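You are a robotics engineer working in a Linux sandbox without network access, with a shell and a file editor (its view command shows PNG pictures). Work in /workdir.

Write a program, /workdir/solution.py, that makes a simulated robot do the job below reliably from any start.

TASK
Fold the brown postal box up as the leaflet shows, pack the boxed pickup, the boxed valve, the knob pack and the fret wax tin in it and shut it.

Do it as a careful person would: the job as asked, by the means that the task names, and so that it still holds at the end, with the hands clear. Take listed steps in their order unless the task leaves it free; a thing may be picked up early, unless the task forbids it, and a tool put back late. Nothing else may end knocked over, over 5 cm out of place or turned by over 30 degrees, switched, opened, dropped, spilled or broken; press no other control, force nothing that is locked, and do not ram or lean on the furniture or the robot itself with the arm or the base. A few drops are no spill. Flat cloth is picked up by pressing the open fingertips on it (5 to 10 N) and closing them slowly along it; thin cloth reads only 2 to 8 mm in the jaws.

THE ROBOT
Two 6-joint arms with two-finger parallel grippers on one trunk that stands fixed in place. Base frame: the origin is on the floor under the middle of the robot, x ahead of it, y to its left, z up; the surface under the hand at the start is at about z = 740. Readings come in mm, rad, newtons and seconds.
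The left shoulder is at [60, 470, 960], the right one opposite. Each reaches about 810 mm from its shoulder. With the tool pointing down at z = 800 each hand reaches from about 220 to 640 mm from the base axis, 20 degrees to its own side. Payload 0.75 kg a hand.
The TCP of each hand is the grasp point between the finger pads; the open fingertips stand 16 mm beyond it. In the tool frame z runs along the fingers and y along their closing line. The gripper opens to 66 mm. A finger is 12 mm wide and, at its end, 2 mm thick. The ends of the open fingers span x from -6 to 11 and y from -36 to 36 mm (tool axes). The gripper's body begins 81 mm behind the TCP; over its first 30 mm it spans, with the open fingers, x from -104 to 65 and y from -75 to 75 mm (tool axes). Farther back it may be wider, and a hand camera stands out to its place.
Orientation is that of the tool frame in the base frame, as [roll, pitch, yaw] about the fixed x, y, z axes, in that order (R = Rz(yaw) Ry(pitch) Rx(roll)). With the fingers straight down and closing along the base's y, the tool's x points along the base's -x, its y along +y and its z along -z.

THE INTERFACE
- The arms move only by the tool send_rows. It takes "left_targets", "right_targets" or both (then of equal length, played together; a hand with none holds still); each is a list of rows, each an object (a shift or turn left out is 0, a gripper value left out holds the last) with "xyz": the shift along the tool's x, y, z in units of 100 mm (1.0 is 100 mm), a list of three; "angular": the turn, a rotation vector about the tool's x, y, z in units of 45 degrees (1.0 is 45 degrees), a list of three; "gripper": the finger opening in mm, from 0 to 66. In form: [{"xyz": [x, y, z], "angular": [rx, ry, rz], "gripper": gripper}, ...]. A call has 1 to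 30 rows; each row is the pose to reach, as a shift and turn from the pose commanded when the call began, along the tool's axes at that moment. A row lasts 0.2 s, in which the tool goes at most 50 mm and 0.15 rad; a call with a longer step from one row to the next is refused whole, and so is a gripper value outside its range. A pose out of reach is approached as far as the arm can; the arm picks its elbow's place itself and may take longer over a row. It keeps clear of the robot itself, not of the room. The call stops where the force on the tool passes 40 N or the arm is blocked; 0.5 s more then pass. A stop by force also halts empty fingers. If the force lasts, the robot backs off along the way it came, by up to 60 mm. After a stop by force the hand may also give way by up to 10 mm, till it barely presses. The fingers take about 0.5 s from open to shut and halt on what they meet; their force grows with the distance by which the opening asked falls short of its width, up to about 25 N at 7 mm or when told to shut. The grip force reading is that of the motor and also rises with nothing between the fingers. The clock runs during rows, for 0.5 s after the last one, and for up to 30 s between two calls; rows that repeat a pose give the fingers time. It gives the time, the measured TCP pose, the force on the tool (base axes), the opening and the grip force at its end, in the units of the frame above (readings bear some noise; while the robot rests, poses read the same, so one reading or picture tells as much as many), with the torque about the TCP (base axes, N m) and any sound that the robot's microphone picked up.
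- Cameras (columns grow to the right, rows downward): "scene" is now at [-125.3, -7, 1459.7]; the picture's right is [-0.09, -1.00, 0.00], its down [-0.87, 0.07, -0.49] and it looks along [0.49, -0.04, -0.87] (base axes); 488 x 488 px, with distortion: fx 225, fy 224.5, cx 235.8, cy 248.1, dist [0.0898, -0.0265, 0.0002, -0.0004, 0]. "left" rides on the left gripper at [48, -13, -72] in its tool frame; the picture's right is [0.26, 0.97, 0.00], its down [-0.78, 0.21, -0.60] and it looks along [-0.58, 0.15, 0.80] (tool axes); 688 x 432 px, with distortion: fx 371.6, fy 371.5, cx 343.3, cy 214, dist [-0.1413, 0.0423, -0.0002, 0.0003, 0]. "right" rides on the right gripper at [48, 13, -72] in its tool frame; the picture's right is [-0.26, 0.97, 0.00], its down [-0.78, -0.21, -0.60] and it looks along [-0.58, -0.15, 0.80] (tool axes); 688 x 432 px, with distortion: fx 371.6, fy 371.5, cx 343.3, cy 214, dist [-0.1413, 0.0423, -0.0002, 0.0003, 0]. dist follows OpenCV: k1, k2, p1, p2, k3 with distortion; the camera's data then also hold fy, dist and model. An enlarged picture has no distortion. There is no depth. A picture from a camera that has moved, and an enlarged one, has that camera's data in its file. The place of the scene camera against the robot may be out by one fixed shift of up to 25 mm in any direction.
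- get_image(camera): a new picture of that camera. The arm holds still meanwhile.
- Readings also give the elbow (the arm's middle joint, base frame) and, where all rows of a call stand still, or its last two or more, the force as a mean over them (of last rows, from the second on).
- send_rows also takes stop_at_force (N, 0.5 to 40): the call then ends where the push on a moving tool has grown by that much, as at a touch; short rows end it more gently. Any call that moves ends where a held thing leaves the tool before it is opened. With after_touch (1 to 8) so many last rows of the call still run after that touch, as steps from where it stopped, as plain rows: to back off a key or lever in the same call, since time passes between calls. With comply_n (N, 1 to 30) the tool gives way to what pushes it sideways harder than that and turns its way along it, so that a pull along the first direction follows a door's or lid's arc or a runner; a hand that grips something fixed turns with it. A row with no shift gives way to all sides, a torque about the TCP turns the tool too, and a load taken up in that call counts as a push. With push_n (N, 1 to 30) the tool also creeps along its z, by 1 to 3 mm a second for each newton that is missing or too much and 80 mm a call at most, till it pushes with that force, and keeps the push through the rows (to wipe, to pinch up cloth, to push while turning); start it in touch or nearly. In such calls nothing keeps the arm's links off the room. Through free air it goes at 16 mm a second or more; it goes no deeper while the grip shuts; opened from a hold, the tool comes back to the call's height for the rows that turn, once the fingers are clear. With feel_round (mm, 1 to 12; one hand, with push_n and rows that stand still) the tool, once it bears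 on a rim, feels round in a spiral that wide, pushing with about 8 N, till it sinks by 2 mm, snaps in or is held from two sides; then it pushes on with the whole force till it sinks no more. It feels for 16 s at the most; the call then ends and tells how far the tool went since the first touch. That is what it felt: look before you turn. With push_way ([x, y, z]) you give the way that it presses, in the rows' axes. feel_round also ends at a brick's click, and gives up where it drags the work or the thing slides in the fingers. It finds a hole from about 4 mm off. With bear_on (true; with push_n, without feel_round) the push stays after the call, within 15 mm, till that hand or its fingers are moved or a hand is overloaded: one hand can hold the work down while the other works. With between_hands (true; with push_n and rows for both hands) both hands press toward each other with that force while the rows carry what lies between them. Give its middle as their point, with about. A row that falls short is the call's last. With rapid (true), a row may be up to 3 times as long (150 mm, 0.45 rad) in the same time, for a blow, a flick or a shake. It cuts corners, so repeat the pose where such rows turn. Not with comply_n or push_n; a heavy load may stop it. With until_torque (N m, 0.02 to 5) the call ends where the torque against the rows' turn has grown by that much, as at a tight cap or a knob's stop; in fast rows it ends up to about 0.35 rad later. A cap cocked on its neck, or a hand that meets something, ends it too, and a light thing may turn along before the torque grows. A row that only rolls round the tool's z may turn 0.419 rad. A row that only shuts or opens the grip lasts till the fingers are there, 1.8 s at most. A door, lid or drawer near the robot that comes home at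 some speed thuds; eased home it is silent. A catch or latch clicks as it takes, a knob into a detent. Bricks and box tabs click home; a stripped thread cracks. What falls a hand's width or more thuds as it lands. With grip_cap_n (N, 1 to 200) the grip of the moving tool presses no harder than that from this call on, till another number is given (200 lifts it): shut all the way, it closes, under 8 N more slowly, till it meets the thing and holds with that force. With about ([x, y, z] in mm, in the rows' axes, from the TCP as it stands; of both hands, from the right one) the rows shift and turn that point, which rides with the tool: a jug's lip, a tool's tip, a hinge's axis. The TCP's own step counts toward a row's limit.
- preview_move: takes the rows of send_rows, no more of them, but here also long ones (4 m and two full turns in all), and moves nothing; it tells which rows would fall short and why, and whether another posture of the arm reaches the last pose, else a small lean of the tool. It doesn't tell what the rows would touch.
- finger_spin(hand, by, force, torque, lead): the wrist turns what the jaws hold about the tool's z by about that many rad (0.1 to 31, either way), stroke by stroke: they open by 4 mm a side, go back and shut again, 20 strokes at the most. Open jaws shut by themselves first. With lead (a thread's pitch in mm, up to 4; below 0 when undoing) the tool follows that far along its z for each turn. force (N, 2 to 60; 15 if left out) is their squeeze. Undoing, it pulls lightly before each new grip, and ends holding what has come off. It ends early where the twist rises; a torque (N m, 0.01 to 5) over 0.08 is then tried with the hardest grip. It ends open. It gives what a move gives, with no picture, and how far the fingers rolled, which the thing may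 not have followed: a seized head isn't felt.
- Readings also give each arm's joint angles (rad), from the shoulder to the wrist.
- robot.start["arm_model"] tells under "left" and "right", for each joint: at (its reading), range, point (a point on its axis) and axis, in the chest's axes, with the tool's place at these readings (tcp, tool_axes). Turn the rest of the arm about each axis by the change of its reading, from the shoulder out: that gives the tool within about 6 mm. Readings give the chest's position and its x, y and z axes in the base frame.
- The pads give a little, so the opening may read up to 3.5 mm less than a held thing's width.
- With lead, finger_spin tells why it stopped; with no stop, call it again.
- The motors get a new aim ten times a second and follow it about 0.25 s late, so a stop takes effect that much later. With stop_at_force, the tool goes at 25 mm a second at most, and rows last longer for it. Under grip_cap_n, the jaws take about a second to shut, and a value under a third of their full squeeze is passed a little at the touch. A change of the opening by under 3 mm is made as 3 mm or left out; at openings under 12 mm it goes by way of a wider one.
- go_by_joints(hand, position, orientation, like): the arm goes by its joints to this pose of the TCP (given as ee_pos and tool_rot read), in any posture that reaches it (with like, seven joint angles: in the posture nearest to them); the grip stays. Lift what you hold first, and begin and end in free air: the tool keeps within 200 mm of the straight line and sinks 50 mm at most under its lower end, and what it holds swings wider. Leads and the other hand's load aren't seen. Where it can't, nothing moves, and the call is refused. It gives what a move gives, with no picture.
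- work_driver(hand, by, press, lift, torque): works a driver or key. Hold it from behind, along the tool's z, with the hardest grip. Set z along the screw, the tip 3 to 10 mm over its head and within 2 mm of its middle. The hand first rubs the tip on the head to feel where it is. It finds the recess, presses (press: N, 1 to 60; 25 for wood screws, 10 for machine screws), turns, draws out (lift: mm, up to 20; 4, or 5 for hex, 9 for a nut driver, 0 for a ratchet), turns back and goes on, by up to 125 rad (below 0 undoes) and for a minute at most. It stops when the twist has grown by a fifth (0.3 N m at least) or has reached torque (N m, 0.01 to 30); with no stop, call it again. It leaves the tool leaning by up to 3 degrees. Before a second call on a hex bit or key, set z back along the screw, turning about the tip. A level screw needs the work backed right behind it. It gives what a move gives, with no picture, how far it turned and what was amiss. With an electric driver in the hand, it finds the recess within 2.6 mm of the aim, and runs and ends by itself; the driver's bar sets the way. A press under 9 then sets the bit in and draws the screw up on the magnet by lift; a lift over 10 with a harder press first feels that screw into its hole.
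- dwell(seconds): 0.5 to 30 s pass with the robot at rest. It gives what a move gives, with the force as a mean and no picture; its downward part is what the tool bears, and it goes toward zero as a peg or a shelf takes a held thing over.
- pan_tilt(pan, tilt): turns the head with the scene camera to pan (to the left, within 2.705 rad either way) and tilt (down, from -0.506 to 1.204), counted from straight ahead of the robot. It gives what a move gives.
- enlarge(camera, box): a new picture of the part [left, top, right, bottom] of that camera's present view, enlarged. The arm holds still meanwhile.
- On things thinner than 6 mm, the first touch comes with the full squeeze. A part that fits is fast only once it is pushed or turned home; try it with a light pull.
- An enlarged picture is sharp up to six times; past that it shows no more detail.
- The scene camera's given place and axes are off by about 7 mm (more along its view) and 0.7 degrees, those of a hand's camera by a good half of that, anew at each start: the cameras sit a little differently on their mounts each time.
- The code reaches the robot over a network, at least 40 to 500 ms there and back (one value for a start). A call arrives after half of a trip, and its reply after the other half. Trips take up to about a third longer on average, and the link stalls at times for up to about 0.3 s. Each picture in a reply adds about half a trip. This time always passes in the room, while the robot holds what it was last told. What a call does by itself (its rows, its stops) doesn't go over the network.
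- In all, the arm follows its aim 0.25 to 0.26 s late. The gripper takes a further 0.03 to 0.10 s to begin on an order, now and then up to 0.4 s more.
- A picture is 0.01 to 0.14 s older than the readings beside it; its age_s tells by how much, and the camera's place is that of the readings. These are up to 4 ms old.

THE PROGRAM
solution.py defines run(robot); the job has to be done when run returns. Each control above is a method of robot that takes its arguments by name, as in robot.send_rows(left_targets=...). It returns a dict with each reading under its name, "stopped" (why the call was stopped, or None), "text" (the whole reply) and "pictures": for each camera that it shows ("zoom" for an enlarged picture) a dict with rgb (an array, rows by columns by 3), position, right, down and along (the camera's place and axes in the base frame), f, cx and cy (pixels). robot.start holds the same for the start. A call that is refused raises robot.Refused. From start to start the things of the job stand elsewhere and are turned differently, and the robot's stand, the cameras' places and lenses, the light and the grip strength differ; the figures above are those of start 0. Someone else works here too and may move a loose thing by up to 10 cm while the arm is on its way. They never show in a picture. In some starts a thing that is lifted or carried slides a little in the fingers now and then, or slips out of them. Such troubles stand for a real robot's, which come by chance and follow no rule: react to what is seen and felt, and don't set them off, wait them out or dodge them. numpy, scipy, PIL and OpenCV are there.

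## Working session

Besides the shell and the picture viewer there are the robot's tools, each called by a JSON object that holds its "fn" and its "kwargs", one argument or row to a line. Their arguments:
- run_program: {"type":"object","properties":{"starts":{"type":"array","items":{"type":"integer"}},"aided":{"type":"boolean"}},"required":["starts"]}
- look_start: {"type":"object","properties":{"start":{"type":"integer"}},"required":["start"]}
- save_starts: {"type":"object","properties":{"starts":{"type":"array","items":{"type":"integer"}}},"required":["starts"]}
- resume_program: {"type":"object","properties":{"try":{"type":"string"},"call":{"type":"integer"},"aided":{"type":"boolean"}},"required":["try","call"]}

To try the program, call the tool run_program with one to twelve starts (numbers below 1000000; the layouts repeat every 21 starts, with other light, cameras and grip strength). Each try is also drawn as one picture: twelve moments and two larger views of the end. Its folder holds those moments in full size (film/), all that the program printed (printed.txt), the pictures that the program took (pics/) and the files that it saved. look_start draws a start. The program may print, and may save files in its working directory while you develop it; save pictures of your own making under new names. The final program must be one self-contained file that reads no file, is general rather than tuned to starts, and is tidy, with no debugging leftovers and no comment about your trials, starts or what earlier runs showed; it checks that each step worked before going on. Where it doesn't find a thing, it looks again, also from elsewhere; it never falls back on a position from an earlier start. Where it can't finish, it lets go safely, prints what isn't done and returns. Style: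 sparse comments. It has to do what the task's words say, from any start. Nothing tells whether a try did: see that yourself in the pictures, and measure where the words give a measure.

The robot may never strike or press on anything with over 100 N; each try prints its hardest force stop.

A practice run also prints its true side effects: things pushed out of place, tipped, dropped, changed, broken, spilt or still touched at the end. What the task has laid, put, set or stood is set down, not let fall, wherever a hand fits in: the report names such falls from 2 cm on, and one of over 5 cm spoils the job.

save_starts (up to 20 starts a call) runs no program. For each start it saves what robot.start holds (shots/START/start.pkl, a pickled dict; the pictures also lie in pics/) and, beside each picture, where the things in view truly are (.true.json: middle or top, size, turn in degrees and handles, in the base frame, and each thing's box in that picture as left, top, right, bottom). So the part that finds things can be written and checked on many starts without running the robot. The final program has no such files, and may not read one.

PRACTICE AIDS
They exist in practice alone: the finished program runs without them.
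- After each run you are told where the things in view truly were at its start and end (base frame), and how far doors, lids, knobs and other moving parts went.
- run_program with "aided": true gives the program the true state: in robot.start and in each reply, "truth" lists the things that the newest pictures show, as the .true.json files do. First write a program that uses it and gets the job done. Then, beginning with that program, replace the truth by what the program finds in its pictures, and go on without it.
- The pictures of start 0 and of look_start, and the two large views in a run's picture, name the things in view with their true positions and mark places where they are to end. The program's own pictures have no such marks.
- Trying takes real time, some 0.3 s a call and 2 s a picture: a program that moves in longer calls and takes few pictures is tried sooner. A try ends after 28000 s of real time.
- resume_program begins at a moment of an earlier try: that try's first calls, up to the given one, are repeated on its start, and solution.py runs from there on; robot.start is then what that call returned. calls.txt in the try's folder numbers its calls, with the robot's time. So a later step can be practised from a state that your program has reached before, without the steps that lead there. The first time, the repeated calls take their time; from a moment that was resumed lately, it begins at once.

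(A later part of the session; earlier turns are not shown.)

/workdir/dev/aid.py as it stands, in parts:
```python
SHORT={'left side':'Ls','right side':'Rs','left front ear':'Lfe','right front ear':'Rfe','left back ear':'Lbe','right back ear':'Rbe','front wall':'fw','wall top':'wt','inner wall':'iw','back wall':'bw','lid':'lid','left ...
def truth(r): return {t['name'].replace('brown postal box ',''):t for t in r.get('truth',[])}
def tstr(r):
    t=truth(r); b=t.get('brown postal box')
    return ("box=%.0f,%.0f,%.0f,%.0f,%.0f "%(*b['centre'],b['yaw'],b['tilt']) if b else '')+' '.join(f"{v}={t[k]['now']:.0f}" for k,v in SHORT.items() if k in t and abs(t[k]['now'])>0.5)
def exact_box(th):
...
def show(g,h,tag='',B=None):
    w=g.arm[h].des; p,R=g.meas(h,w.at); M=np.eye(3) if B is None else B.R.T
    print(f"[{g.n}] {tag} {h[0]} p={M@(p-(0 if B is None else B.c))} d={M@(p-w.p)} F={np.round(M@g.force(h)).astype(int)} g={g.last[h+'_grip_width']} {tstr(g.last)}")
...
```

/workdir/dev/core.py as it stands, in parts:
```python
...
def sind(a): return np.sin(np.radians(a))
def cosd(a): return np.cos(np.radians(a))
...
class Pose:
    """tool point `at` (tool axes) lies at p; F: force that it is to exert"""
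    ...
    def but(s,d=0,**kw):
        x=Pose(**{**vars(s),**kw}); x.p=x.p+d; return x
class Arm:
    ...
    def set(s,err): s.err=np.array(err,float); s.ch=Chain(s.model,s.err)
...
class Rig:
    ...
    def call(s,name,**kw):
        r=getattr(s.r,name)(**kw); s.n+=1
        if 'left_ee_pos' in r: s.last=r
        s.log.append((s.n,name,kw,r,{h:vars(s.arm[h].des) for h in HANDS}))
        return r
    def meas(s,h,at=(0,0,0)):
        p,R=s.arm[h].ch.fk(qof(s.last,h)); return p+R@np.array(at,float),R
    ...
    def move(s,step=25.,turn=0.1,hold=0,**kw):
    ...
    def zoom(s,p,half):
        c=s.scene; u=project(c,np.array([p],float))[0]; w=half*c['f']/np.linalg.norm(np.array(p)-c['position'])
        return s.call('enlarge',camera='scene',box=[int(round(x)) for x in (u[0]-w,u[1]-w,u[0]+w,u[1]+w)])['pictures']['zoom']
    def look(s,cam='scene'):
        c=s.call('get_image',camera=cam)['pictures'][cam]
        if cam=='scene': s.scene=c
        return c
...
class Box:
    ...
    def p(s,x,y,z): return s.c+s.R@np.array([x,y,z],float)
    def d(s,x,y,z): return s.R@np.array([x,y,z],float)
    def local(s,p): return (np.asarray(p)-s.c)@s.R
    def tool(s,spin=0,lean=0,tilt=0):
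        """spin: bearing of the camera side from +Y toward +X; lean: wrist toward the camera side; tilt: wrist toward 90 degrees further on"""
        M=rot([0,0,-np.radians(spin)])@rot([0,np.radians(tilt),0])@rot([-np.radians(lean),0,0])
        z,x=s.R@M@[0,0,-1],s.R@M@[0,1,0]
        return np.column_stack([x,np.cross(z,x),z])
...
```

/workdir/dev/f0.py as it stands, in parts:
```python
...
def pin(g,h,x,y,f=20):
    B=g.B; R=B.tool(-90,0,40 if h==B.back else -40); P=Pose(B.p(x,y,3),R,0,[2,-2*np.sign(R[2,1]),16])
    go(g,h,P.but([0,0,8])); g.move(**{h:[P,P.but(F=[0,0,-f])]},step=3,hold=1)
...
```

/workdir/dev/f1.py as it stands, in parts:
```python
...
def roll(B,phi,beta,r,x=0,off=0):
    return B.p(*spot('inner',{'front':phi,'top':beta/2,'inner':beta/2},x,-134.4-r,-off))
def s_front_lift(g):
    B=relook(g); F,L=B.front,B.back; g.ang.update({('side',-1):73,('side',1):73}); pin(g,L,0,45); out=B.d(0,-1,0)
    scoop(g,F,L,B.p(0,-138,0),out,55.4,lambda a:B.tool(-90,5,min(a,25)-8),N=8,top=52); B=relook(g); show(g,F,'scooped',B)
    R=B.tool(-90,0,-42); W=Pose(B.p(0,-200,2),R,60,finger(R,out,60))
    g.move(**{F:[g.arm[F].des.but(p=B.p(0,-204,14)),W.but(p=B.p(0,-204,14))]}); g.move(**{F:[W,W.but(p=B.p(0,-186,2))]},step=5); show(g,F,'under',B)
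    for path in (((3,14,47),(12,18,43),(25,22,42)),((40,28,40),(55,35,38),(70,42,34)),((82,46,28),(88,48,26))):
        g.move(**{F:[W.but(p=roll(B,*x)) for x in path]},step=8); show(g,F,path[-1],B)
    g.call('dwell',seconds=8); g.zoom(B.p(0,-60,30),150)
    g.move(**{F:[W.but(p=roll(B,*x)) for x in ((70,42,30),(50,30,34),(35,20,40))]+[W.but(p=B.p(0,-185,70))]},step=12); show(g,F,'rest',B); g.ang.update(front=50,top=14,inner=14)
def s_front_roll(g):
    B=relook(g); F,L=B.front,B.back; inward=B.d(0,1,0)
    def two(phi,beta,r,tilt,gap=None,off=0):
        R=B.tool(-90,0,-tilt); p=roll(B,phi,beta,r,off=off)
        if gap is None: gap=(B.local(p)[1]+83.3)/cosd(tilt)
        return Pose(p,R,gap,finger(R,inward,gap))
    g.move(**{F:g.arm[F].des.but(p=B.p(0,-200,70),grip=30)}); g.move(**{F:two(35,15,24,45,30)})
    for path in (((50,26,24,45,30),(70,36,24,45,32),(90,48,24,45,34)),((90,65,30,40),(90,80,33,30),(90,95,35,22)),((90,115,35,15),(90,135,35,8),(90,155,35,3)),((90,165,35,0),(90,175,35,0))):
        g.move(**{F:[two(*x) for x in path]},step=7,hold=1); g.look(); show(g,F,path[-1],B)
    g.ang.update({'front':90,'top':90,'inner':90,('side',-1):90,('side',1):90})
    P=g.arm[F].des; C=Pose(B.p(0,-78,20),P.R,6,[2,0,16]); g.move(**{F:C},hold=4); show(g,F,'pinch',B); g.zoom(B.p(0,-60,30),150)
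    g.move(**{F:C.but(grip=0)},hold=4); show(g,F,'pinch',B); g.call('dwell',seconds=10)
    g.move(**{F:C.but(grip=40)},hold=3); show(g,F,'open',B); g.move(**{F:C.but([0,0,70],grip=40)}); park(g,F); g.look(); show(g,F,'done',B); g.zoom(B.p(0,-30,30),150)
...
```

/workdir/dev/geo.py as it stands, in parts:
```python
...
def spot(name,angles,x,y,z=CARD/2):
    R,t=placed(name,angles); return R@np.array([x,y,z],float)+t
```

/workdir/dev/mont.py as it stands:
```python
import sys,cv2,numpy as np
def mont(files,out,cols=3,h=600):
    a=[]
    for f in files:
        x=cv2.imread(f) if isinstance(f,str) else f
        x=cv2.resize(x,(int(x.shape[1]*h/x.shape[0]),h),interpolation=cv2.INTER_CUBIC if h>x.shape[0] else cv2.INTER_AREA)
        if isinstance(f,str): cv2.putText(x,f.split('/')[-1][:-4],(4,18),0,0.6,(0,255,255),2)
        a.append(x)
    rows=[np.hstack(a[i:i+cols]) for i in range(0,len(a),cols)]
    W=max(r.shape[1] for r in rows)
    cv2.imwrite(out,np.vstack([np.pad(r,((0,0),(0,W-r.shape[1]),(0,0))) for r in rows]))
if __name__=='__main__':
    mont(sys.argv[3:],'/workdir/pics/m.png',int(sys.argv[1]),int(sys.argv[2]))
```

{"fn": "resume_program", "kwargs": {
  "try": "021_start0",
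  "call": 105,
  "aided": true
}}

```text
start 0: the program ran to its end; ended at 426 s after 40 calls; force stops 0; side effects: spares box is still touched; picture: runs/022_start0/film.png
truly, at the start (base frame, mm): brown postal box middle [436.0, -85.0, 741.0], turned 2.0 degrees; boxed pickup middle [492.0, -532.0, 752.0], turned 61.0 degrees; brown postal box inside top [436.0, -83.0, 743.0], turned 2.0 degrees; boxed valve middle [292.0, -380.0, 753.0], turned 47.0 degrees; knob pack middle [282.0, 264.0, 751.0], turned 91.0 degrees; fret wax tin middle [428.0, 317.0, 750.0], turned -113.0 degrees; brown postal box left lid wing middle [316.0, 125.0, 741.0], turned to 0.0 degrees (shut 90.0, open 0.0); brown postal box left back ear middle [309.0, 18.0, 741.0], turned to 0.0 degrees (shut 90.0, open 0.0); brown postal box lid middle [428.0, 126.0, 741.0], turned to 0.0 degrees (shut 90.0, open 0.0); brown postal box back wall middle [432.0, 23.0, 741.0], turned to -0.0 degrees (shut 90.0, open 0.0); brown postal box inner wall middle [443.0, -252.0, 741.0], turned to -0.0 degrees (shut 90.0, open 0.0); brown postal box wall top middle [442.0, -223.0, 741.0], turned to -0.0 degrees (shut 90.0, open 0.0); brown postal box lid flap middle [424.0, 225.0, 741.0], turned to 0.0 degrees (shut 90.0, open 0.0); brown postal box left side middle [313.0, -90.0, 741.0], turned to 0.0 degrees (shut 90.0, open 0.0); brown postal box front wall middle [440.0, -193.0, 741.0], turned to -0.0 degrees (shut 90.0, open 0.0); brown postal box right lid wing middle [540.0, 134.0, 741.0], turned to 0.0 degrees (shut 90.0, open 0.0)
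truly, at the end (base frame, mm): brown postal box middle [419.0, -38.0, 741.0], turned -2.0 degrees; boxed pickup middle [492.0, -532.0, 752.0], turned 61.0 degrees; brown postal box inside top [419.0, -36.0, 743.0], turned -2.0 degrees; boxed valve middle [292.0, -380.0, 753.0], turned 47.0 degrees; knob pack middle [281.0, 265.0, 751.0], turned 92.0 degrees; fret wax tin middle [428.0, 320.0, 750.0], turned -114.0 degrees; brown postal box back wall middle [424.0, 70.0, 741.0], turned to 0.1 degrees (shut 90.0, open 0.0); brown postal box right back ear middle [506.0, 38.0, 779.0], turned to 88.3 degrees (shut 90.0, open 0.0); brown postal box left back ear middle [341.0, 44.0, 778.0], turned to 89.0 degrees (shut 90.0, open 0.0); brown postal box right side middle [529.0, -42.0, 765.0], turned to 60.5 degrees (shut 90.0, open 0.0); brown postal box left side middle [311.0, -33.0, 765.0], turned to 64.3 degrees (shut 90.0, open 0.0); brown postal box wall top middle [415.0, -143.0, 792.0], turned to 40.6 degrees (shut 90.0, open 0.0); brown postal box inner wall middle [415.0, -131.0, 819.0], turned to 12.9 degrees (shut 90.0, open 0.0); brown postal box front wall middle [415.0, -132.0, 765.0], turned to 62.6 degrees (shut 90.0, open 0.0); brown postal box right front ear middle [500.0, -118.0, 779.0], turned to 93.4 degrees (shut 90.0, open 0.0); brown postal box left front ear middle [334.0, -111.0, 778.0], turned to 92.6 degrees (shut 90.0, open 0.0)
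truly, parts that move: brown postal box left lid wing turns from 90 (shut) to 0 (open) degrees: 0 at the start, 0 to 0.1 on the way, 0.1 at the end; brown postal box left back ear turns from 90 (shut) to 0 (open) degrees: 0 at the start, -0.7 to 154.1 on the way, 89 at the end; brown postal box lid turns from 90 (shut) to 0 (open) degrees: 0 at the start, -0.4 to 0 on the way, -0.1 at the end; brown postal box back wall turns from 90 (shut) to 0 (open) degrees: -0 at the start, -0 to 0.3 on the way, 0.1 at the end; brown postal box inner wall turns from 90 (shut) to 0 (open) degrees: -0 at the start, -0 to 31.5 on the way, 12.9 at the end; brown postal box wall top turns from 90 (shut) to 0 (open) degrees: -0 at the start, -0 to 68.4 on the way, 40.6 at the end; brown postal box lid flap turns from 90 (shut) to 0 (open) degrees: 0 at the start, 0 to 0.1 on the way, 0.1 at the end; brown postal box left side turns from 90 (shut) to 0 (open) degrees: 0 at the start, 0 to 134.3 on the way, 64.3 at the end
e=88 Rfe=87 Lbe=89 Rbe=88 wt=20 iw=32
[116] scooped r p=[  -0.4 -199.3    8.4] d=[-0.6 -0.7 -0.5] F=[1 0 3] g=60.5 box=419,-37,741,-2,0 Ls=73 Rs=71 Lfe=88 Rfe=87 Lbe=89 Rbe=88 wt=5 iw=11
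[118] under r p=[   1.  -186.5    2. ] d=[ 1.  -0.5 -0. ] F=[-5 -2  3] g=60.5 box=419,-37,741,-2,0 Ls=73 Rs=71 Lfe=88 Rfe=87 Lbe=89 Rbe=88 wt=5 iw=11
[119] (25, 22, 42) r p=[   1.8 -162.9   50.2] d=[ 1.8 -2.8 -2.3] F=[ 0 -2 -7] g=60.8 box=419,-37,741,-2,0 Ls=73 Rs=71 Lfe=88 Rfe=87 Lbe=89 Rbe=88 fw=17 wt=14 iw=20
[120] (70, 42, 34) r p=[  1.8 -94.1  82.7] d=[ 1.8 -3.4 -0.9] F=[-4 -7  3] g=60.5 box=419,-37,741,-2,0 Ls=73 Rs=71 Lfe=88 Rfe=87 Lbe=89 Rbe=88 fw=70 wt=14 iw=20
[121] (88, 48, 26) r p=[  1.7 -68.8  77.5] d=[ 1.7 -0.6  2.5] F=[-5 -5  6] g=60.5 box=419,-37,741,-2,0 Ls=73 Rs=71 Lfe=95 Rfe=96 Lbe=89 Rbe=88 fw=91 wt=12 iw=18
[124] rest r p=[  -0.3 -185.7   68.9] d=[-0.3 -0.7 -1.1] F=[ 6  3 -6] g=60.5 box=419,-37,741,-2,0 Ls=73 Rs=71 Lfe=88 Rfe=87 Lbe=89 Rbe=88 fw=52 wt=7 iw=13
== stage 5 s_front_roll call 124
[129] (90, 48, 24, 45, 34) r p=[  3.  -69.2  73.2] d=[ 3.  -2.1  0.1] F=[-4 -6  5] g=33.1 box=419,-37,741,-2,0 Ls=73 Rs=71 Lfe=107 Rfe=105 Lbe=89 Rbe=88 fw=95 wt=10 iw=15
[131] (90, 95, 35, 22) r p=[  2.6 -48.2  63.9] d=[2.6 0.3 5.9] F=[-7 -9  9] g=36.3 box=419,-37,741,-2,0 Ls=68 Rs=68 Lfe=151 Rfe=148 Lbe=89 Rbe=88 fw=106 wt=28 iw=26
[133] (90, 155, 35, 3) r p=[  3.1 -45.2  55.4] d=[ 3.1 16.4 24.4] F=[-5  0 18] g=23.0 box=419,-37,741,-2,0 Ls=65 Rs=65 Lfe=154 Rfe=154 Lbe=89 Rbe=88 fw=108 wt=50 iw=26
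[135] (90, 175, 35, 0) r p=[  4.1 -50.9  55.1] d=[ 4.1 19.8 28.3] F=[ 1  9 19] g=15.2 box=419,-37,741,-2,0 Ls=66 Rs=66 Lfe=155 Rfe=155 Lbe=89 Rbe=88 fw=106 wt=54 iw=23
[136] pinch r p=[  3.6 -57.1  53.9] d=[ 3.6 20.9 33.9] F=[-4  6 30] g=9.8 box=419,-37,741,-2,0 Ls=66 Rs=66 Lfe=156 Rfe=155 Lbe=89 Rbe=88 fw=107 wt=58 iw=18
[138] pinch r p=[  4.7 -57.   53.2] d=[ 4.7 21.  33.2] F=[-1  9 29] g=0.0 box=419,-37,741,-2,0 Ls=62 Rs=62 Lfe=157 Rfe=157 Lbe=89 Rbe=88 fw=110 wt=67 iw=10
NOTE 140 ["right hand out of reach, approached as far as the arm can: row 1 (row 1: the arm can't take that pose from this posture; short by 0.0 mm and 0.105 rad)"]
[140] open r p=[  5.2 -57.3  53.9] d=[ 5.2 20.7 33.9] F=[-3 -4  2] g=39.8 box=419,-38,741,-2,0 Ls=59 Rs=59 Lfe=151 Rfe=150 Lbe=89 Rbe=88 fw=111 wt=53 iw=13
[144] done r p=[  -7.3 -218.6  117.6] d=[ -7.3  -8.6 -12.4] F=[ 5  3 -3] g=40.2 box=419,-38,741,-2,0 Ls=64 Rs=60 Lfe=93 Rfe=93 Lbe=89 Rbe=88 fw=63 wt=41 iw=13
== stage 6 done call 145
```

```bash
cd /workdir; ls runs/022_start0/pics/; ls runs/022_start0/film; python3 dev/mont.py 3 480 runs/022_start0/pics/*zoom.png
```

```text
134_zoom.json
134_zoom.png
135_scene.json
135_scene.png
136_scene.json
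136_scene.png
146_scene.json
146_scene.png
154_zoom.json
154_zoom.png
156_scene.json
156_scene.png
160_scene.json
160_scene.png
162_scene.json
162_scene.png
164_scene.json
164_scene.png
166_scene.json
166_scene.png
168_zoom.json
168_zoom.png
176_scene.json
176_scene.png
177_zoom.json
177_zoom.png
00_0s.png
01_26s.png
02_52s.png
03_92s.png
04_127s.png
05_184s.png
06_225s.png
07_285s.png
08_343s.png
09_389s.png
10_401s.png
11_426s.png
```

View /workdir/runs/022_start0/film.png

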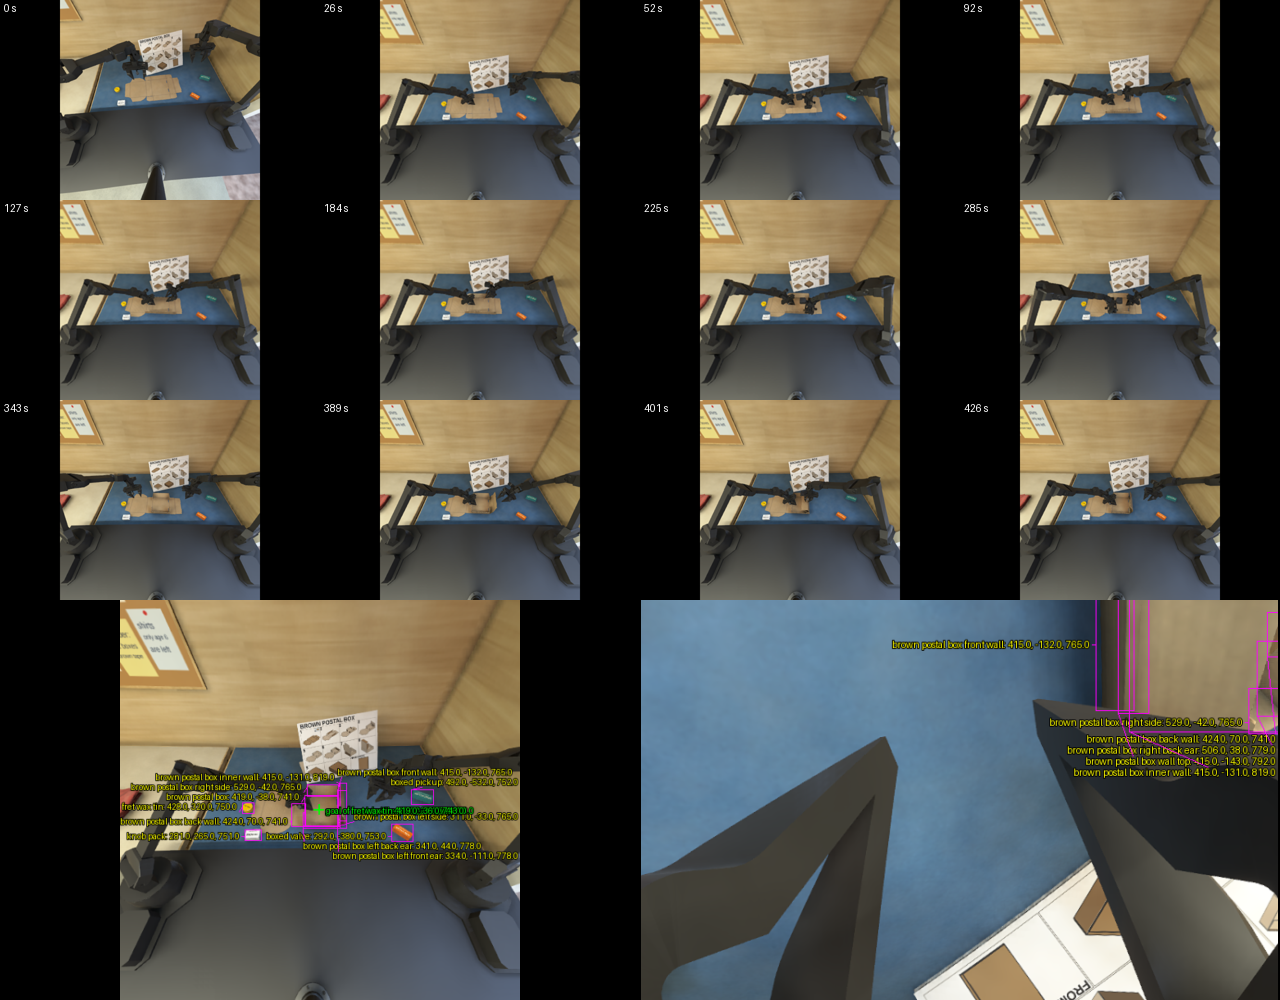

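View /workdir/pics/m.png

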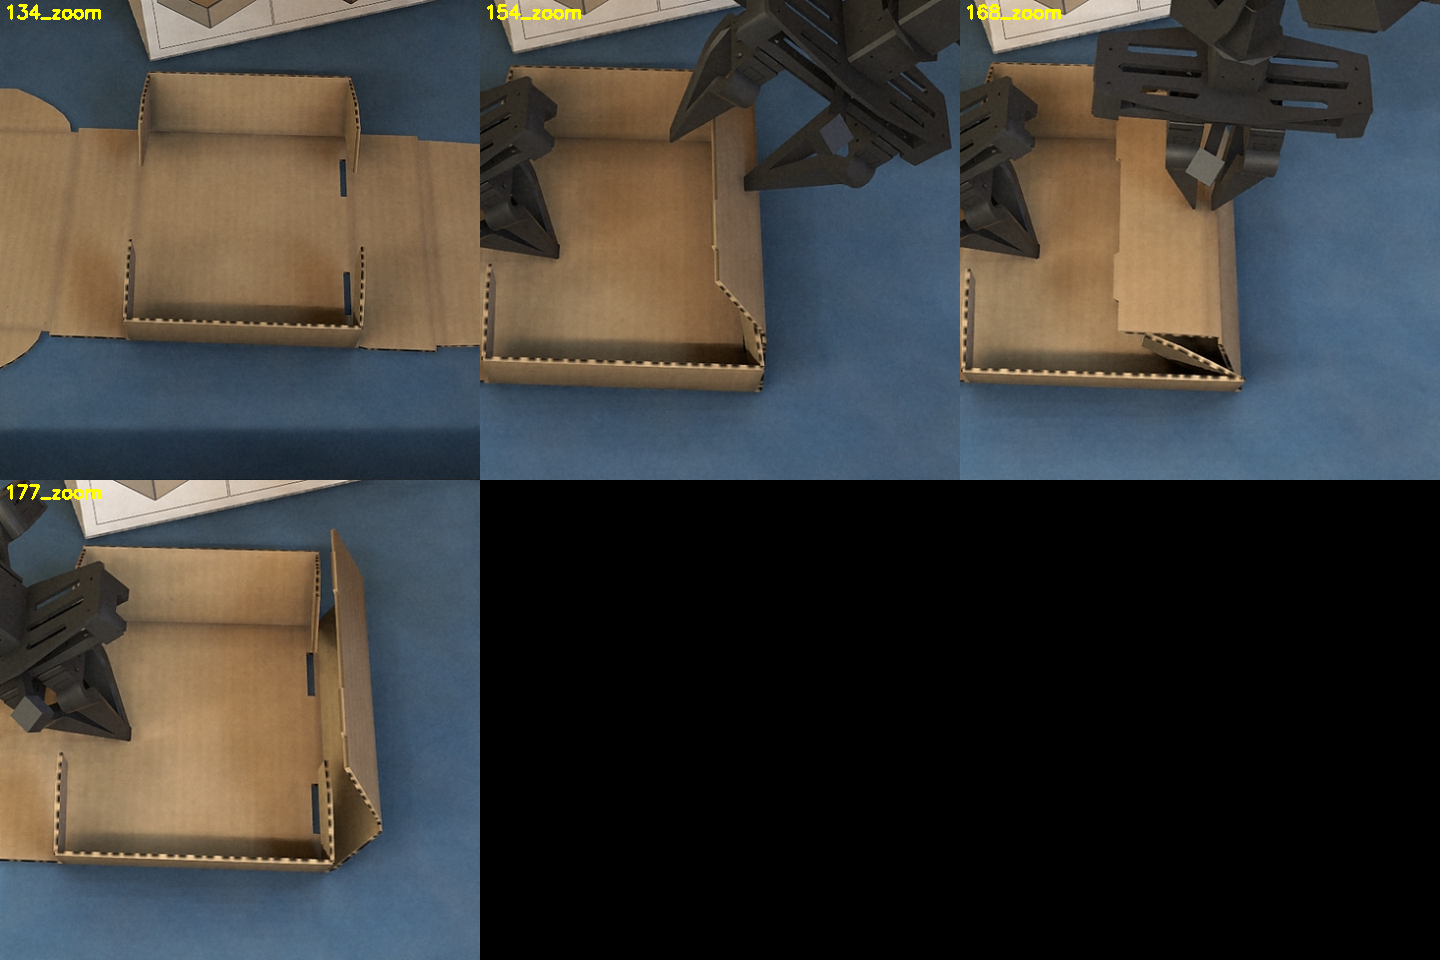

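```bash
cd /workdir/dev
python3 - <<'E'
s=open('f1.py').read()
a=s.index("    for path in (((3,14,47)"); b=s.index("def s_front_roll")
s=s[:a]+'''    for path in (((3,14,47),(12,18,43),(25,22,42),(40,28,42),(55,33,42),(70,36,42),(82,38,42)),):
        g.move(**{F:[W.but(p=roll(B,*x)) for x in path]},step=8); show(g,F,path[-1],B)
    g.move(**{F:[W.but(p=roll(B,*x)) for x in ((60,32,42),(40,22,44),(25,16,48))]+[W.but(p=B.p(0,-200,55))]},step=12); show(g,F,'rest',B); g.ang.update(front=40,top=10,inner=14)
'''+s[b:]
a=s.index("    g.move(**{F:g.arm[F].des.but(p=B.p(0,-200,70),grip=30)})"); b=s.index("    g.ang.update({'front':90")
s=s[:a]+'''    g.move(**{F:g.arm[F].des.but(p=B.p(0,-215,40),grip=20)}); g.move(**{F:two(25,15,40,45,20)})
    for path in (((45,24,42,45,20),(60,36,43,42,24),(66,52,44,36,34)),((68,68,44,30,44),(69,82,44,26,52)),((70,96,44,24),(72,110,44,20)),((75,124,44,15),(79,138,44,10)),((84,152,44,5),(88,164,44,0)),((90,174,44,0),)):
        g.move(**{F:[two(*x) for x in path]},step=7,hold=1); g.look(); show(g,F,path[-1],B)
'''+s[b:]
s=s.replace("if gap is None: gap=(B.local(p)[1]+83.3)/cosd(tilt)","if gap is None: d=B.local(p)-spot('front',{'front':phi},0,-134.4,0); gap=min(66,d[1]*cosd(tilt)+d[2]*sind(tilt)+(2 if phi<85 else 0))")
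s=s.replace("Pose(B.p(0,-78,20),P.R,6,[2,0,16])","Pose(B.p(0,-78,14),P.R,6,[2,0,16])")
open('f1.py','w').write(s)
s=open('aid.py').read()
s=s.replace("if k in t and abs(t[k]['now'])>0.5)","if k in t and abs(t[k]['now'])>0.5 and v not in HIDE)").replace("def truth(r)","HIDE=set()\ndef truth(r)")
open('aid.py','w').write(s)
E
sed -i "s/^def s_front_lift(g):/def s_front_lift(g):\n    HIDE.update(('Lbe','Rbe'))/" f1.py
./b.sh core.py geo.py aid.py cals.py RES.py f0.py f1.py; python3 fake.py 0 | tail -22; cat fake.py | head -70
```

```text
  #42 ear r.fing-ear1-1:-1
  #46 ear r.fing-ear1-1:-1 r.fing-side1:-1
  #48 ear r.fing-ear1-1:-1
  #53 ear r.fing-ear-1-1:-1
  #57 ear r.fing-ear-1-1:-1 r.fing-side-1:-1
  #59 ear r.fing-ear-1-1:-1
== stage 3 s_back_ears call 61
  #74 ear l.fing-ear-11:-1
  #78 ear l.fing-ear-11:-1 l.fing-side-1:-1
  #80 ear l.fing-ear-11:-1
  #85 ear l.fing-ear11:-1
  #89 ear l.fing-ear11:-1 l.fing-side1:-1
  #91 ear l.fing-ear11:-1
box=436,-85,741,2,0 
== stage 4 s_front_lift call 99
== stage 5 s_front_roll call 113
  #117 s_front_roll r.fing-inner:-1
  #119 s_front_roll r.fing-inner:-1
  #121 s_front_roll r.fing-inner:1
  #129 s_front_roll r.fing-front:-1 r.fing-top:2 r.fing-inner:-1
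  #131 s_front_roll r.fing-front:-1 r.fing-top:-0 r.fing-inner:-1
== stage 6 done call 138
"""kinematic dry run of solution.py with clearance checks; the script keeps g.B and g.ang"""
import sys,pickle,json,os
exec(open('/workdir/solution.py').read()); exec(open('/workdir/dev/clear.py').read())
V=len(sys.argv)>2; RIG=[]
_init=Rig.__init__
def _i(s,*a): _init(s,*a); RIG.append(s)
Rig.__init__=_i
_aim=Arm.aim
def _a(s,w):
    r=_aim(s,w); s.__dict__.setdefault('trace',[]).append((s.qd.copy(),w.grip)); return r
Arm.aim=_a
_mv=Rig.move
def _m(s,*a,**kw):
    for h in HANDS: s.arm[h].trace=[(s.arm[h].qd.copy(),s.arm[h].des.grip)]
    r=_mv(s,*a,**kw); out={}; n=max(len(s.arm[h].trace) for h in HANDS)
    for i in sorted(set(range(n-1,0,-2))):
        clearances({h:handpts(s.arm[h],*s.arm[h].trace[min(i,len(s.arm[h].trace)-1)]) for h in HANDS},getattr(s,'B',None),getattr(s,'ang',{}),out)
    msg=[f'{k}:{v:.0f}' for k,v in out.items()]
    for h in HANDS:
        Q=np.array([t[0] for t in s.arm[h].trace])
        if len(Q)>1:
            if Q[:,1].max()>1.12 or Q[:,2].min()<0.6: msg.append(f'{h[0]}.REACH {Q[:,1].max():.2f},{Q[:,2].min():.2f}')
            if abs(Q[:,4]).min()<0.2: msg.append(f'{h[0]}.SING {abs(Q[:,4]).min():.2f}')
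            if abs(Q[:,5]).max()>2.8: msg.append(f'{h[0]}.ROLL {abs(Q[:,5]).max():.2f}')
            if abs(np.diff(Q,axis=0)).max()>0.25: msg.append(f'{h[0]}.JUMP {abs(np.diff(Q,axis=0)).max():.2f}')
            s.last[h+'_joint angles']=np.insert(Q[-1],2,0); s.r.cur[h+'_joint angles']=s.last[h+'_joint angles']
    f=sys._getframe(1)
    while f.f_code.co_name in('transit','go'): f=f.f_back
    if msg: print(f'  #{s.n} {f.f_code.co_name}',' '.join(msg))
    return r
Rig.move=_m
if not V: show=lambda *a,**k:None
class Fake:
    fake=True
    class Refused(Exception): pass
    def __init__(s,n):
        s.start=pickle.load(open(f'/workdir/shots/{n}/start.pkl','rb')); s.start['truth']=json.load(open(f'/workdir/shots/{n}/pics/000_scene.true.json'))['things']
        s.cur=dict(s.start,text='t: 0'); s.ch={h:Chain(s.start['arm_model'][h]) for h in HANDS}
    def send_rows(s,**kw):
        for h in HANDS:
            p0,R0=np.zeros(3),np.eye(3)
            for r in kw.get(h+'_targets',[]):
                p,R=np.array(r['xyz'])*100,rot(np.array(r['angular'])*np.pi/4)
                if np.linalg.norm(p-p0)>50 or np.linalg.norm(rv(R@R0.T))>0.15: print('  ROW TOO LONG',np.linalg.norm(p-p0),np.linalg.norm(rv(R@R0.T)))
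                p0,R0=p,R
        return dict(s.cur)
    def go_by_joints(s,hand,position,orientation,like=None):
        q,e=s.ch[hand].ik(np.array(position),rpy(orientation),qof(s.cur,hand) if like is None else np.array(like)[USED]); s.cur[hand+'_joint angles']=np.insert(q,2,0); return dict(s.cur)
    def __getattr__(s,n):
        def f(**kw):
            r=dict(s.cur); r['pictures']=dict(r['pictures'],zoom=r['pictures']['scene']); return r
        return f
RES=None; os.chdir("/tmp"); run(Fake(int(sys.argv[1])))
```

{"fn": "resume_program", "kwargs": {
  "try": "021_start0",
  "call": 105,
  "aided": true
}}

```text
start 0: the program ran to its end; ended at 420 s after 40 calls; force stops 1, the hardest at 46 N; side effects: spares box is still touched; picture: runs/023_start0/film.png
truly, at the start (base frame, mm): brown postal box middle [436.0, -85.0, 741.0], turned 2.0 degrees; boxed pickup middle [492.0, -532.0, 752.0], turned 61.0 degrees; brown postal box inside top [436.0, -83.0, 743.0], turned 2.0 degrees; boxed valve middle [292.0, -380.0, 753.0], turned 47.0 degrees; knob pack middle [282.0, 264.0, 751.0], turned 91.0 degrees; fret wax tin middle [428.0, 317.0, 750.0], turned -113.0 degrees; brown postal box left lid wing middle [316.0, 125.0, 741.0], turned to 0.0 degrees (shut 90.0, open 0.0); brown postal box left back ear middle [309.0, 18.0, 741.0], turned to 0.0 degrees (shut 90.0, open 0.0); brown postal box lid middle [428.0, 126.0, 741.0], turned to 0.0 degrees (shut 90.0, open 0.0); brown postal box back wall middle [432.0, 23.0, 741.0], turned to -0.0 degrees (shut 90.0, open 0.0); brown postal box inner wall middle [443.0, -252.0, 741.0], turned to -0.0 degrees (shut 90.0, open 0.0); brown postal box wall top middle [442.0, -223.0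, 741.0], turned to -0.0 degrees (shut 90.0, open 0.0); brown postal box lid flap middle [424.0, 225.0, 741.0], turned to 0.0 degrees (shut 90.0, open 0.0); brown postal box left side middle [313.0, -90.0, 741.0], turned to 0.0 degrees (shut 90.0, open 0.0); brown postal box front wall middle [440.0, -193.0, 741.0], turned to -0.0 degrees (shut 90.0, open 0.0); brown postal box right lid wing middle [540.0, 134.0, 741.0], turned to 0.0 degrees (shut 90.0, open 0.0)
truly, at the end (base frame, mm): brown postal box middle [419.0, -37.0, 741.0], turned -2.0 degrees; boxed pickup middle [492.0, -532.0, 752.0], turned 61.0 degrees; brown postal box inside top [419.0, -36.0, 743.0], turned -2.0 degrees; boxed valve middle [292.0, -380.0, 753.0], turned 47.0 degrees; knob pack middle [281.0, 265.0, 751.0], turned 92.0 degrees; fret wax tin middle [428.0, 320.0, 750.0], turned -114.0 degrees; brown postal box back wall middle [423.0, 71.0, 741.0], turned to 0.0 degrees (shut 90.0, open 0.0); brown postal box right back ear middle [506.0, 38.0, 779.0], turned to 88.3 degrees (shut 90.0, open 0.0); brown postal box left back ear middle [340.0, 45.0, 778.0], turned to 88.9 degrees (shut 90.0, open 0.0); brown postal box right side middle [528.0, -42.0, 765.0], turned to 60.5 degrees (shut 90.0, open 0.0); brown postal box left side middle [311.0, -33.0, 766.0], turned to 64.3 degrees (shut 90.0, open 0.0); brown postal box wall top middle [414.0, -141.0, 792.0], turned to 42.1 degrees (shut 90.0, open 0.0); brown postal box inner wall middle [415.0, -128.0, 818.0], turned to 13.3 degrees (shut 90.0, open 0.0); brown postal box front wall middle [415.0, -131.0, 765.0], turned to 63.8 degrees (shut 90.0, open 0.0); brown postal box right front ear middle [499.0, -117.0, 779.0], turned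 to 94.5 degrees (shut 90.0, open 0.0); brown postal box left front ear middle [334.0, -110.0, 778.0], turned to 93.9 degrees (shut 90.0, open 0.0)
truly, parts that move: brown postal box left lid wing turns from 90 (shut) to 0 (open) degrees: 0 at the start, 0 to 0.1 on the way, 0.1 at the end; brown postal box left back ear turns from 90 (shut) to 0 (open) degrees: 0 at the start, 0 to 89 on the way, 88.9 at the end; brown postal box lid turns from 90 (shut) to 0 (open) degrees: 0 at the start, 0 to 0 on the way, -0 at the end; brown postal box back wall turns from 90 (shut) to 0 (open) degrees: -0 at the start, -0 to 0.1 on the way, 0 at the end; brown postal box inner wall turns from 90 (shut) to 0 (open) degrees: -0 at the start, -0 to 32.1 on the way, 13.3 at the end; brown postal box wall top turns from 90 (shut) to 0 (open) degrees: -0 at the start, -0 to 76.3 on the way, 42.1 at the end; brown postal box lid flap turns from 90 (shut) to 0 (open) degrees: 0 at the start, 0 to 0.1 on the way, 0.1 at the end; brown postal box left side turns from 90 (shut) to 0 (open) degrees: 0 at the start, 0 to 72.7 on the way, 64.3 at the end
1 Lfe=88 Rfe=87 wt=4 iw=11
[118] under r p=[   1.2 -187.     1.6] d=[ 1.2 -1.  -0.4] F=[-4 -3  4] g=60.5 box=419,-37,741,-2,0 Ls=73 Rs=71 Lfe=88 Rfe=87 wt=4 iw=11
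[119] (82, 38, 42) r p=[  1.7 -73.6  91.2] d=[ 1.7 -2.2 -0.5] F=[-5 -7  2] g=60.5 box=419,-37,741,-2,0 Ls=73 Rs=71 Lfe=88 Rfe=87 fw=83 wt=12 iw=20
[120] rest r p=[  -0.4 -199.9   54.6] d=[-0.4  0.1 -0.4] F=[ 6  4 -4] g=60.5 box=419,-37,741,-2,0 Ls=73 Rs=71 Lfe=88 Rfe=87 fw=39 wt=7 iw=13
== stage 5 s_front_roll call 120
[125] (66, 52, 44, 36, 34) r p=[  1.1 -88.5  89.4] d=[ 1.1 -1.7 -0.7] F=[-6 -6  3] g=33.9 box=419,-37,741,-2,0 Ls=73 Rs=71 Lfe=88 Rfe=87 fw=78 wt=9 iw=15
[127] (69, 82, 44, 26, 52) r p=[  2.4 -67.6  78.8] d=[ 2.4 -1.2  2.3] F=[-5 -6  5] g=52.3 box=419,-37,741,-2,0 Ls=73 Rs=71 Lfe=99 Rfe=98 fw=93 wt=12 iw=18
[129] (72, 110, 44, 20) r p=[  2.5 -52.8  66. ] d=[2.5 3.9 8.6] F=[-5 -5  9] g=45.6 box=419,-37,741,-2,0 Ls=70 Rs=69 Lfe=140 Rfe=138 fw=102 wt=24 iw=29
[131] (79, 138, 44, 10) r p=[  2.6 -45.8  60. ] d=[ 2.6  9.5 24.1] F=[-14 -12  23] g=35.5 box=419,-37,741,-2,0 Ls=70 Rs=69 Lfe=144 Rfe=146 fw=104 wt=40 iw=27
[133] (88, 164, 44, 0) r p=[  3.2 -46.4  58.8] d=[ 3.2 17.4 38.1] F=[-14 -11  32] g=20.7 box=419,-37,741,-2,0 Ls=71 Rs=68 Lfe=148 Rfe=146 fw=104 wt=43 iw=26
NOTE 134 ['stopped in row 2 (right hand): the force on the tool passed its limit at 46 N (the readings are from after the stop); the commanded pose is now the measured one']
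STOP stopped in row 2 (right hand): the force on the tool passed its limit at 46 N (the readings are from after the stop); the commanded pose is now the measured one
[135] (90, 174, 44, 0) r p=[  3.  -46.7  60.1] d=[0. 0. 0.] F=[-3 -5  6] g=13.3 box=419,-36,741,-2,0 Ls=71 Rs=67 Lfe=149 Rfe=146 fw=104 wt=47 iw=24
[136] pinch r p=[ 12.6 -51.2  55.3] d=[12.6 26.8 41.3] F=[ 2  9 29] g=9.8 box=419,-36,741,-2,0 Ls=64 Rs=64 Lfe=152 Rfe=152 fw=108 wt=61 iw=9
[138] pinch r p=[ 13.1 -55.8  53.6] d=[13.1 22.2 39.6] F=[ 3  7 26] g=0.0 box=419,-37,741,-2,0 Ls=63 Rs=63 Lfe=155 Rfe=155 fw=109 wt=65 iw=8
NOTE 140 ["right hand out of reach, approached as far as the arm can: row 1 (row 1: the arm can't take that pose from this posture; short by 0.0 mm and 0.105 rad)"]
[140] open r p=[ 15.  -49.4  62.8] d=[15.  28.6 48.8] F=[0 1 8] g=39.4 box=419,-37,741,-2,0 Ls=61 Rs=60 Lfe=136 Rfe=136 fw=95 wt=64 iw=11
[144] done r p=[  -5.1 -215.8  124.6] d=[-5.1 -5.8 -5.4] F=[ 6  3 -2] g=40.2 box=419,-37,741,-2,0 Ls=64 Rs=60 Lfe=94 Rfe=94 fw=64 wt=42 iw=13
== stage 6 done call 145
```

```bash
cd /workdir/dev
python3 - <<'E'
s=open('f1.py').read()
a=s.index("    g.move(**{F:[W.but(p=roll(B,*x)) for x in ((60,32,42)"); b=s.index("def s_front_roll")
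s=s[:a]+'''    def held(phi,beta,gap=0,r=36):
        R=B.tool(-90,8,phi+beta-90)
        return Pose(roll(B,phi,beta,r,off=0 if gap else -1.45),R,gap,[2,np.sign(R[:,1]@out)*gap/2,16])
    g.move(**{F:[held(84,31,50,42),held(84,31,14)]},step=8); g.move(**{F:held(84,31)},hold=4); show(g,F,'held',B)
    for path in (((60,60),(35,95)),((8,127),)):
        g.move(**{F:[held(*x) for x in path]},step=6,hold=1); show(g,F,path[-1],B)
    g.call('dwell',seconds=12); g.zoom(B.p(0,-60,30),150)
    g.move(**{F:[held(18,100),held(28,76)]},step=8); show(g,F,'back',B); P=g.arm[F].des.but(grip=30)
    g.move(**{F:P},hold=2); g.move(**{F:P.but([0,0,45])}); show(g,F,'rest',B); g.ang.update(front=30,top=36,inner=36)
'''+s[b:]
a=s.index("    g.move(**{F:g.arm[F].des.but(p=B.p(0,-215,40),grip=20)})"); b=s.index("        g.move(**{F:[two(*x) for x in path]}")
s=s[:a]+'''    W=two(20,62,42,45,20); g.move(**{F:[W.but(p=B.p(0,-165,100)),W]})
    for path in (((40,80,43,42,24),(52,88,44,36,34)),((62,96,44,30,50),),((68,108,44,22),),((74,122,44,15),),((79,138,44,10),),((84,152,44,5),(88,164,44,0)),((90,174,44,0),)):
'''+s[b:]
s=s.replace("pin(g,L,0,45); out","pin(g,L,0,60); out")
s=s.replace("g.look(); show(g,F,path[-1],B)\n    g.ang.update({'front':90","show(g,F,path[-1],B)\n        if np.linalg.norm(g.meas(F,g.arm[F].des.at)[0]-g.arm[F].des.p)>16: g.zoom(B.p(0,-60,30),150); raise RuntimeError('jam')\n    g.ang.update({'front':90")
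open('f1.py','w').write(s)
E
./b.sh core.py geo.py aid.py cals.py RES.py f0.py f1.py; python3 fake.py 0 | tail -12
```

```text
  #115 s_front_lift HANDS l.rail-r.rail:19
  #116 s_front_lift HANDS l.rail-r.rail:23 HANDS l.rail-r.body:15
== stage 5 s_front_roll call 121
  #124 s_front_roll r.fing-inner:-1
  #125 s_front_roll r.fing-inner:-1
  #126 s_front_roll r.fing-inner:-1
  #127 s_front_roll r.fing-inner:-1
  #128 s_front_roll r.fing-inner:-1
  #129 s_front_roll r.fing-inner:-0
  #131 s_front_roll r.fing-front:-1 r.fing-top:2 r.fing-inner:-1
  #133 s_front_roll r.fing-front:-1 r.fing-top:-0 r.fing-inner:-1
== stage 6 done call 140
```

```bash
cd /workdir/dev; sed -i 's/R=B.tool(-90,0,40 if h==B.back else -40); P=Pose(B.p(x,y,3)/R=B.tool(-90,0,45 if h==B.back else -40); P=Pose(B.p(x,y,3)/' f0.py; ./b.sh core.py geo.py aid.py cals.py RES.py f0.py f1.py; python3 fake.py 0 | grep -v fing-
```

```text
== stage 0 s_begin call 0
box=436,-85,741,2,0 
== stage 1 s_sides call 12
  #16 pin l.rail-table:19
  #18 scoop l.rail-table:19
  #19 scoop l.rail-table:19 r.rail-PLATE:17
  #20 scoop l.rail-table:19 r.rail-PLATE:16
  #21 scoop l.rail-table:19 r.rail-PLATE:22
  #22 scoop l.rail-table:19 r.rail-PLATE:15
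  #24 side l.rail-table:19 r.rail-PLATE:19
  #27 park l.rail-table:19
  #28 park l.rail-table:19
  #30 scoop l.rail-table:19
  #31 scoop l.rail-table:19
  #32 scoop l.rail-table:19
  #33 scoop l.rail-table:19
  #34 scoop l.rail-table:19
  #36 side l.rail-table:19
== stage 2 s_front_ears call 38
  #40 ear l.rail-table:19
  #41 ear l.rail-table:19
  #43 ear l.rail-table:19
  #44 ear l.rail-table:19
  #45 ear l.rail-table:19
  #49 ear l.rail-table:19
  #51 ear l.rail-table:19
  #52 ear l.rail-table:19
  #54 ear l.rail-table:19
  #55 ear l.rail-table:19
  #56 ear l.rail-table:19
  #60 ear l.rail-table:19
== stage 3 s_back_ears call 61
  #63 park l.rail-table:19
  #64 park l.rail-table:19
  #65 unpin l.rail-table:19
box=436,-85,741,2,0 
== stage 4 s_front_lift call 99
  #103 pin l.rail-table:19
  #104 scoop l.rail-table:19
  #105 scoop l.rail-table:19
  #106 scoop l.rail-table:19
  #107 scoop l.rail-table:19
  #108 scoop l.rail-table:19
  #110 s_front_lift l.rail-table:19
  #111 s_front_lift l.rail-table:19
  #112 s_front_lift l.rail-table:19
  #113 s_front_lift l.rail-table:19 HANDS l.rail-r.rail:21
  #114 s_front_lift l.rail-table:19
  #115 s_front_lift l.rail-table:19
  #116 s_front_lift l.rail-table:19
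  #119 s_front_lift l.rail-table:19
  #120 s_front_lift l.rail-table:19
  #121 s_front_lift l.rail-table:19
== stage 5 s_front_roll call 121
  #123 s_front_roll l.rail-table:19
  #130 s_front_roll l.rail-table:19
  #135 s_front_roll l.rail-table:19
  #136 s_front_roll l.rail-table:19
  #137 park l.rail-table:19
  #138 park l.rail-table:19
== stage 6 done call 140
```

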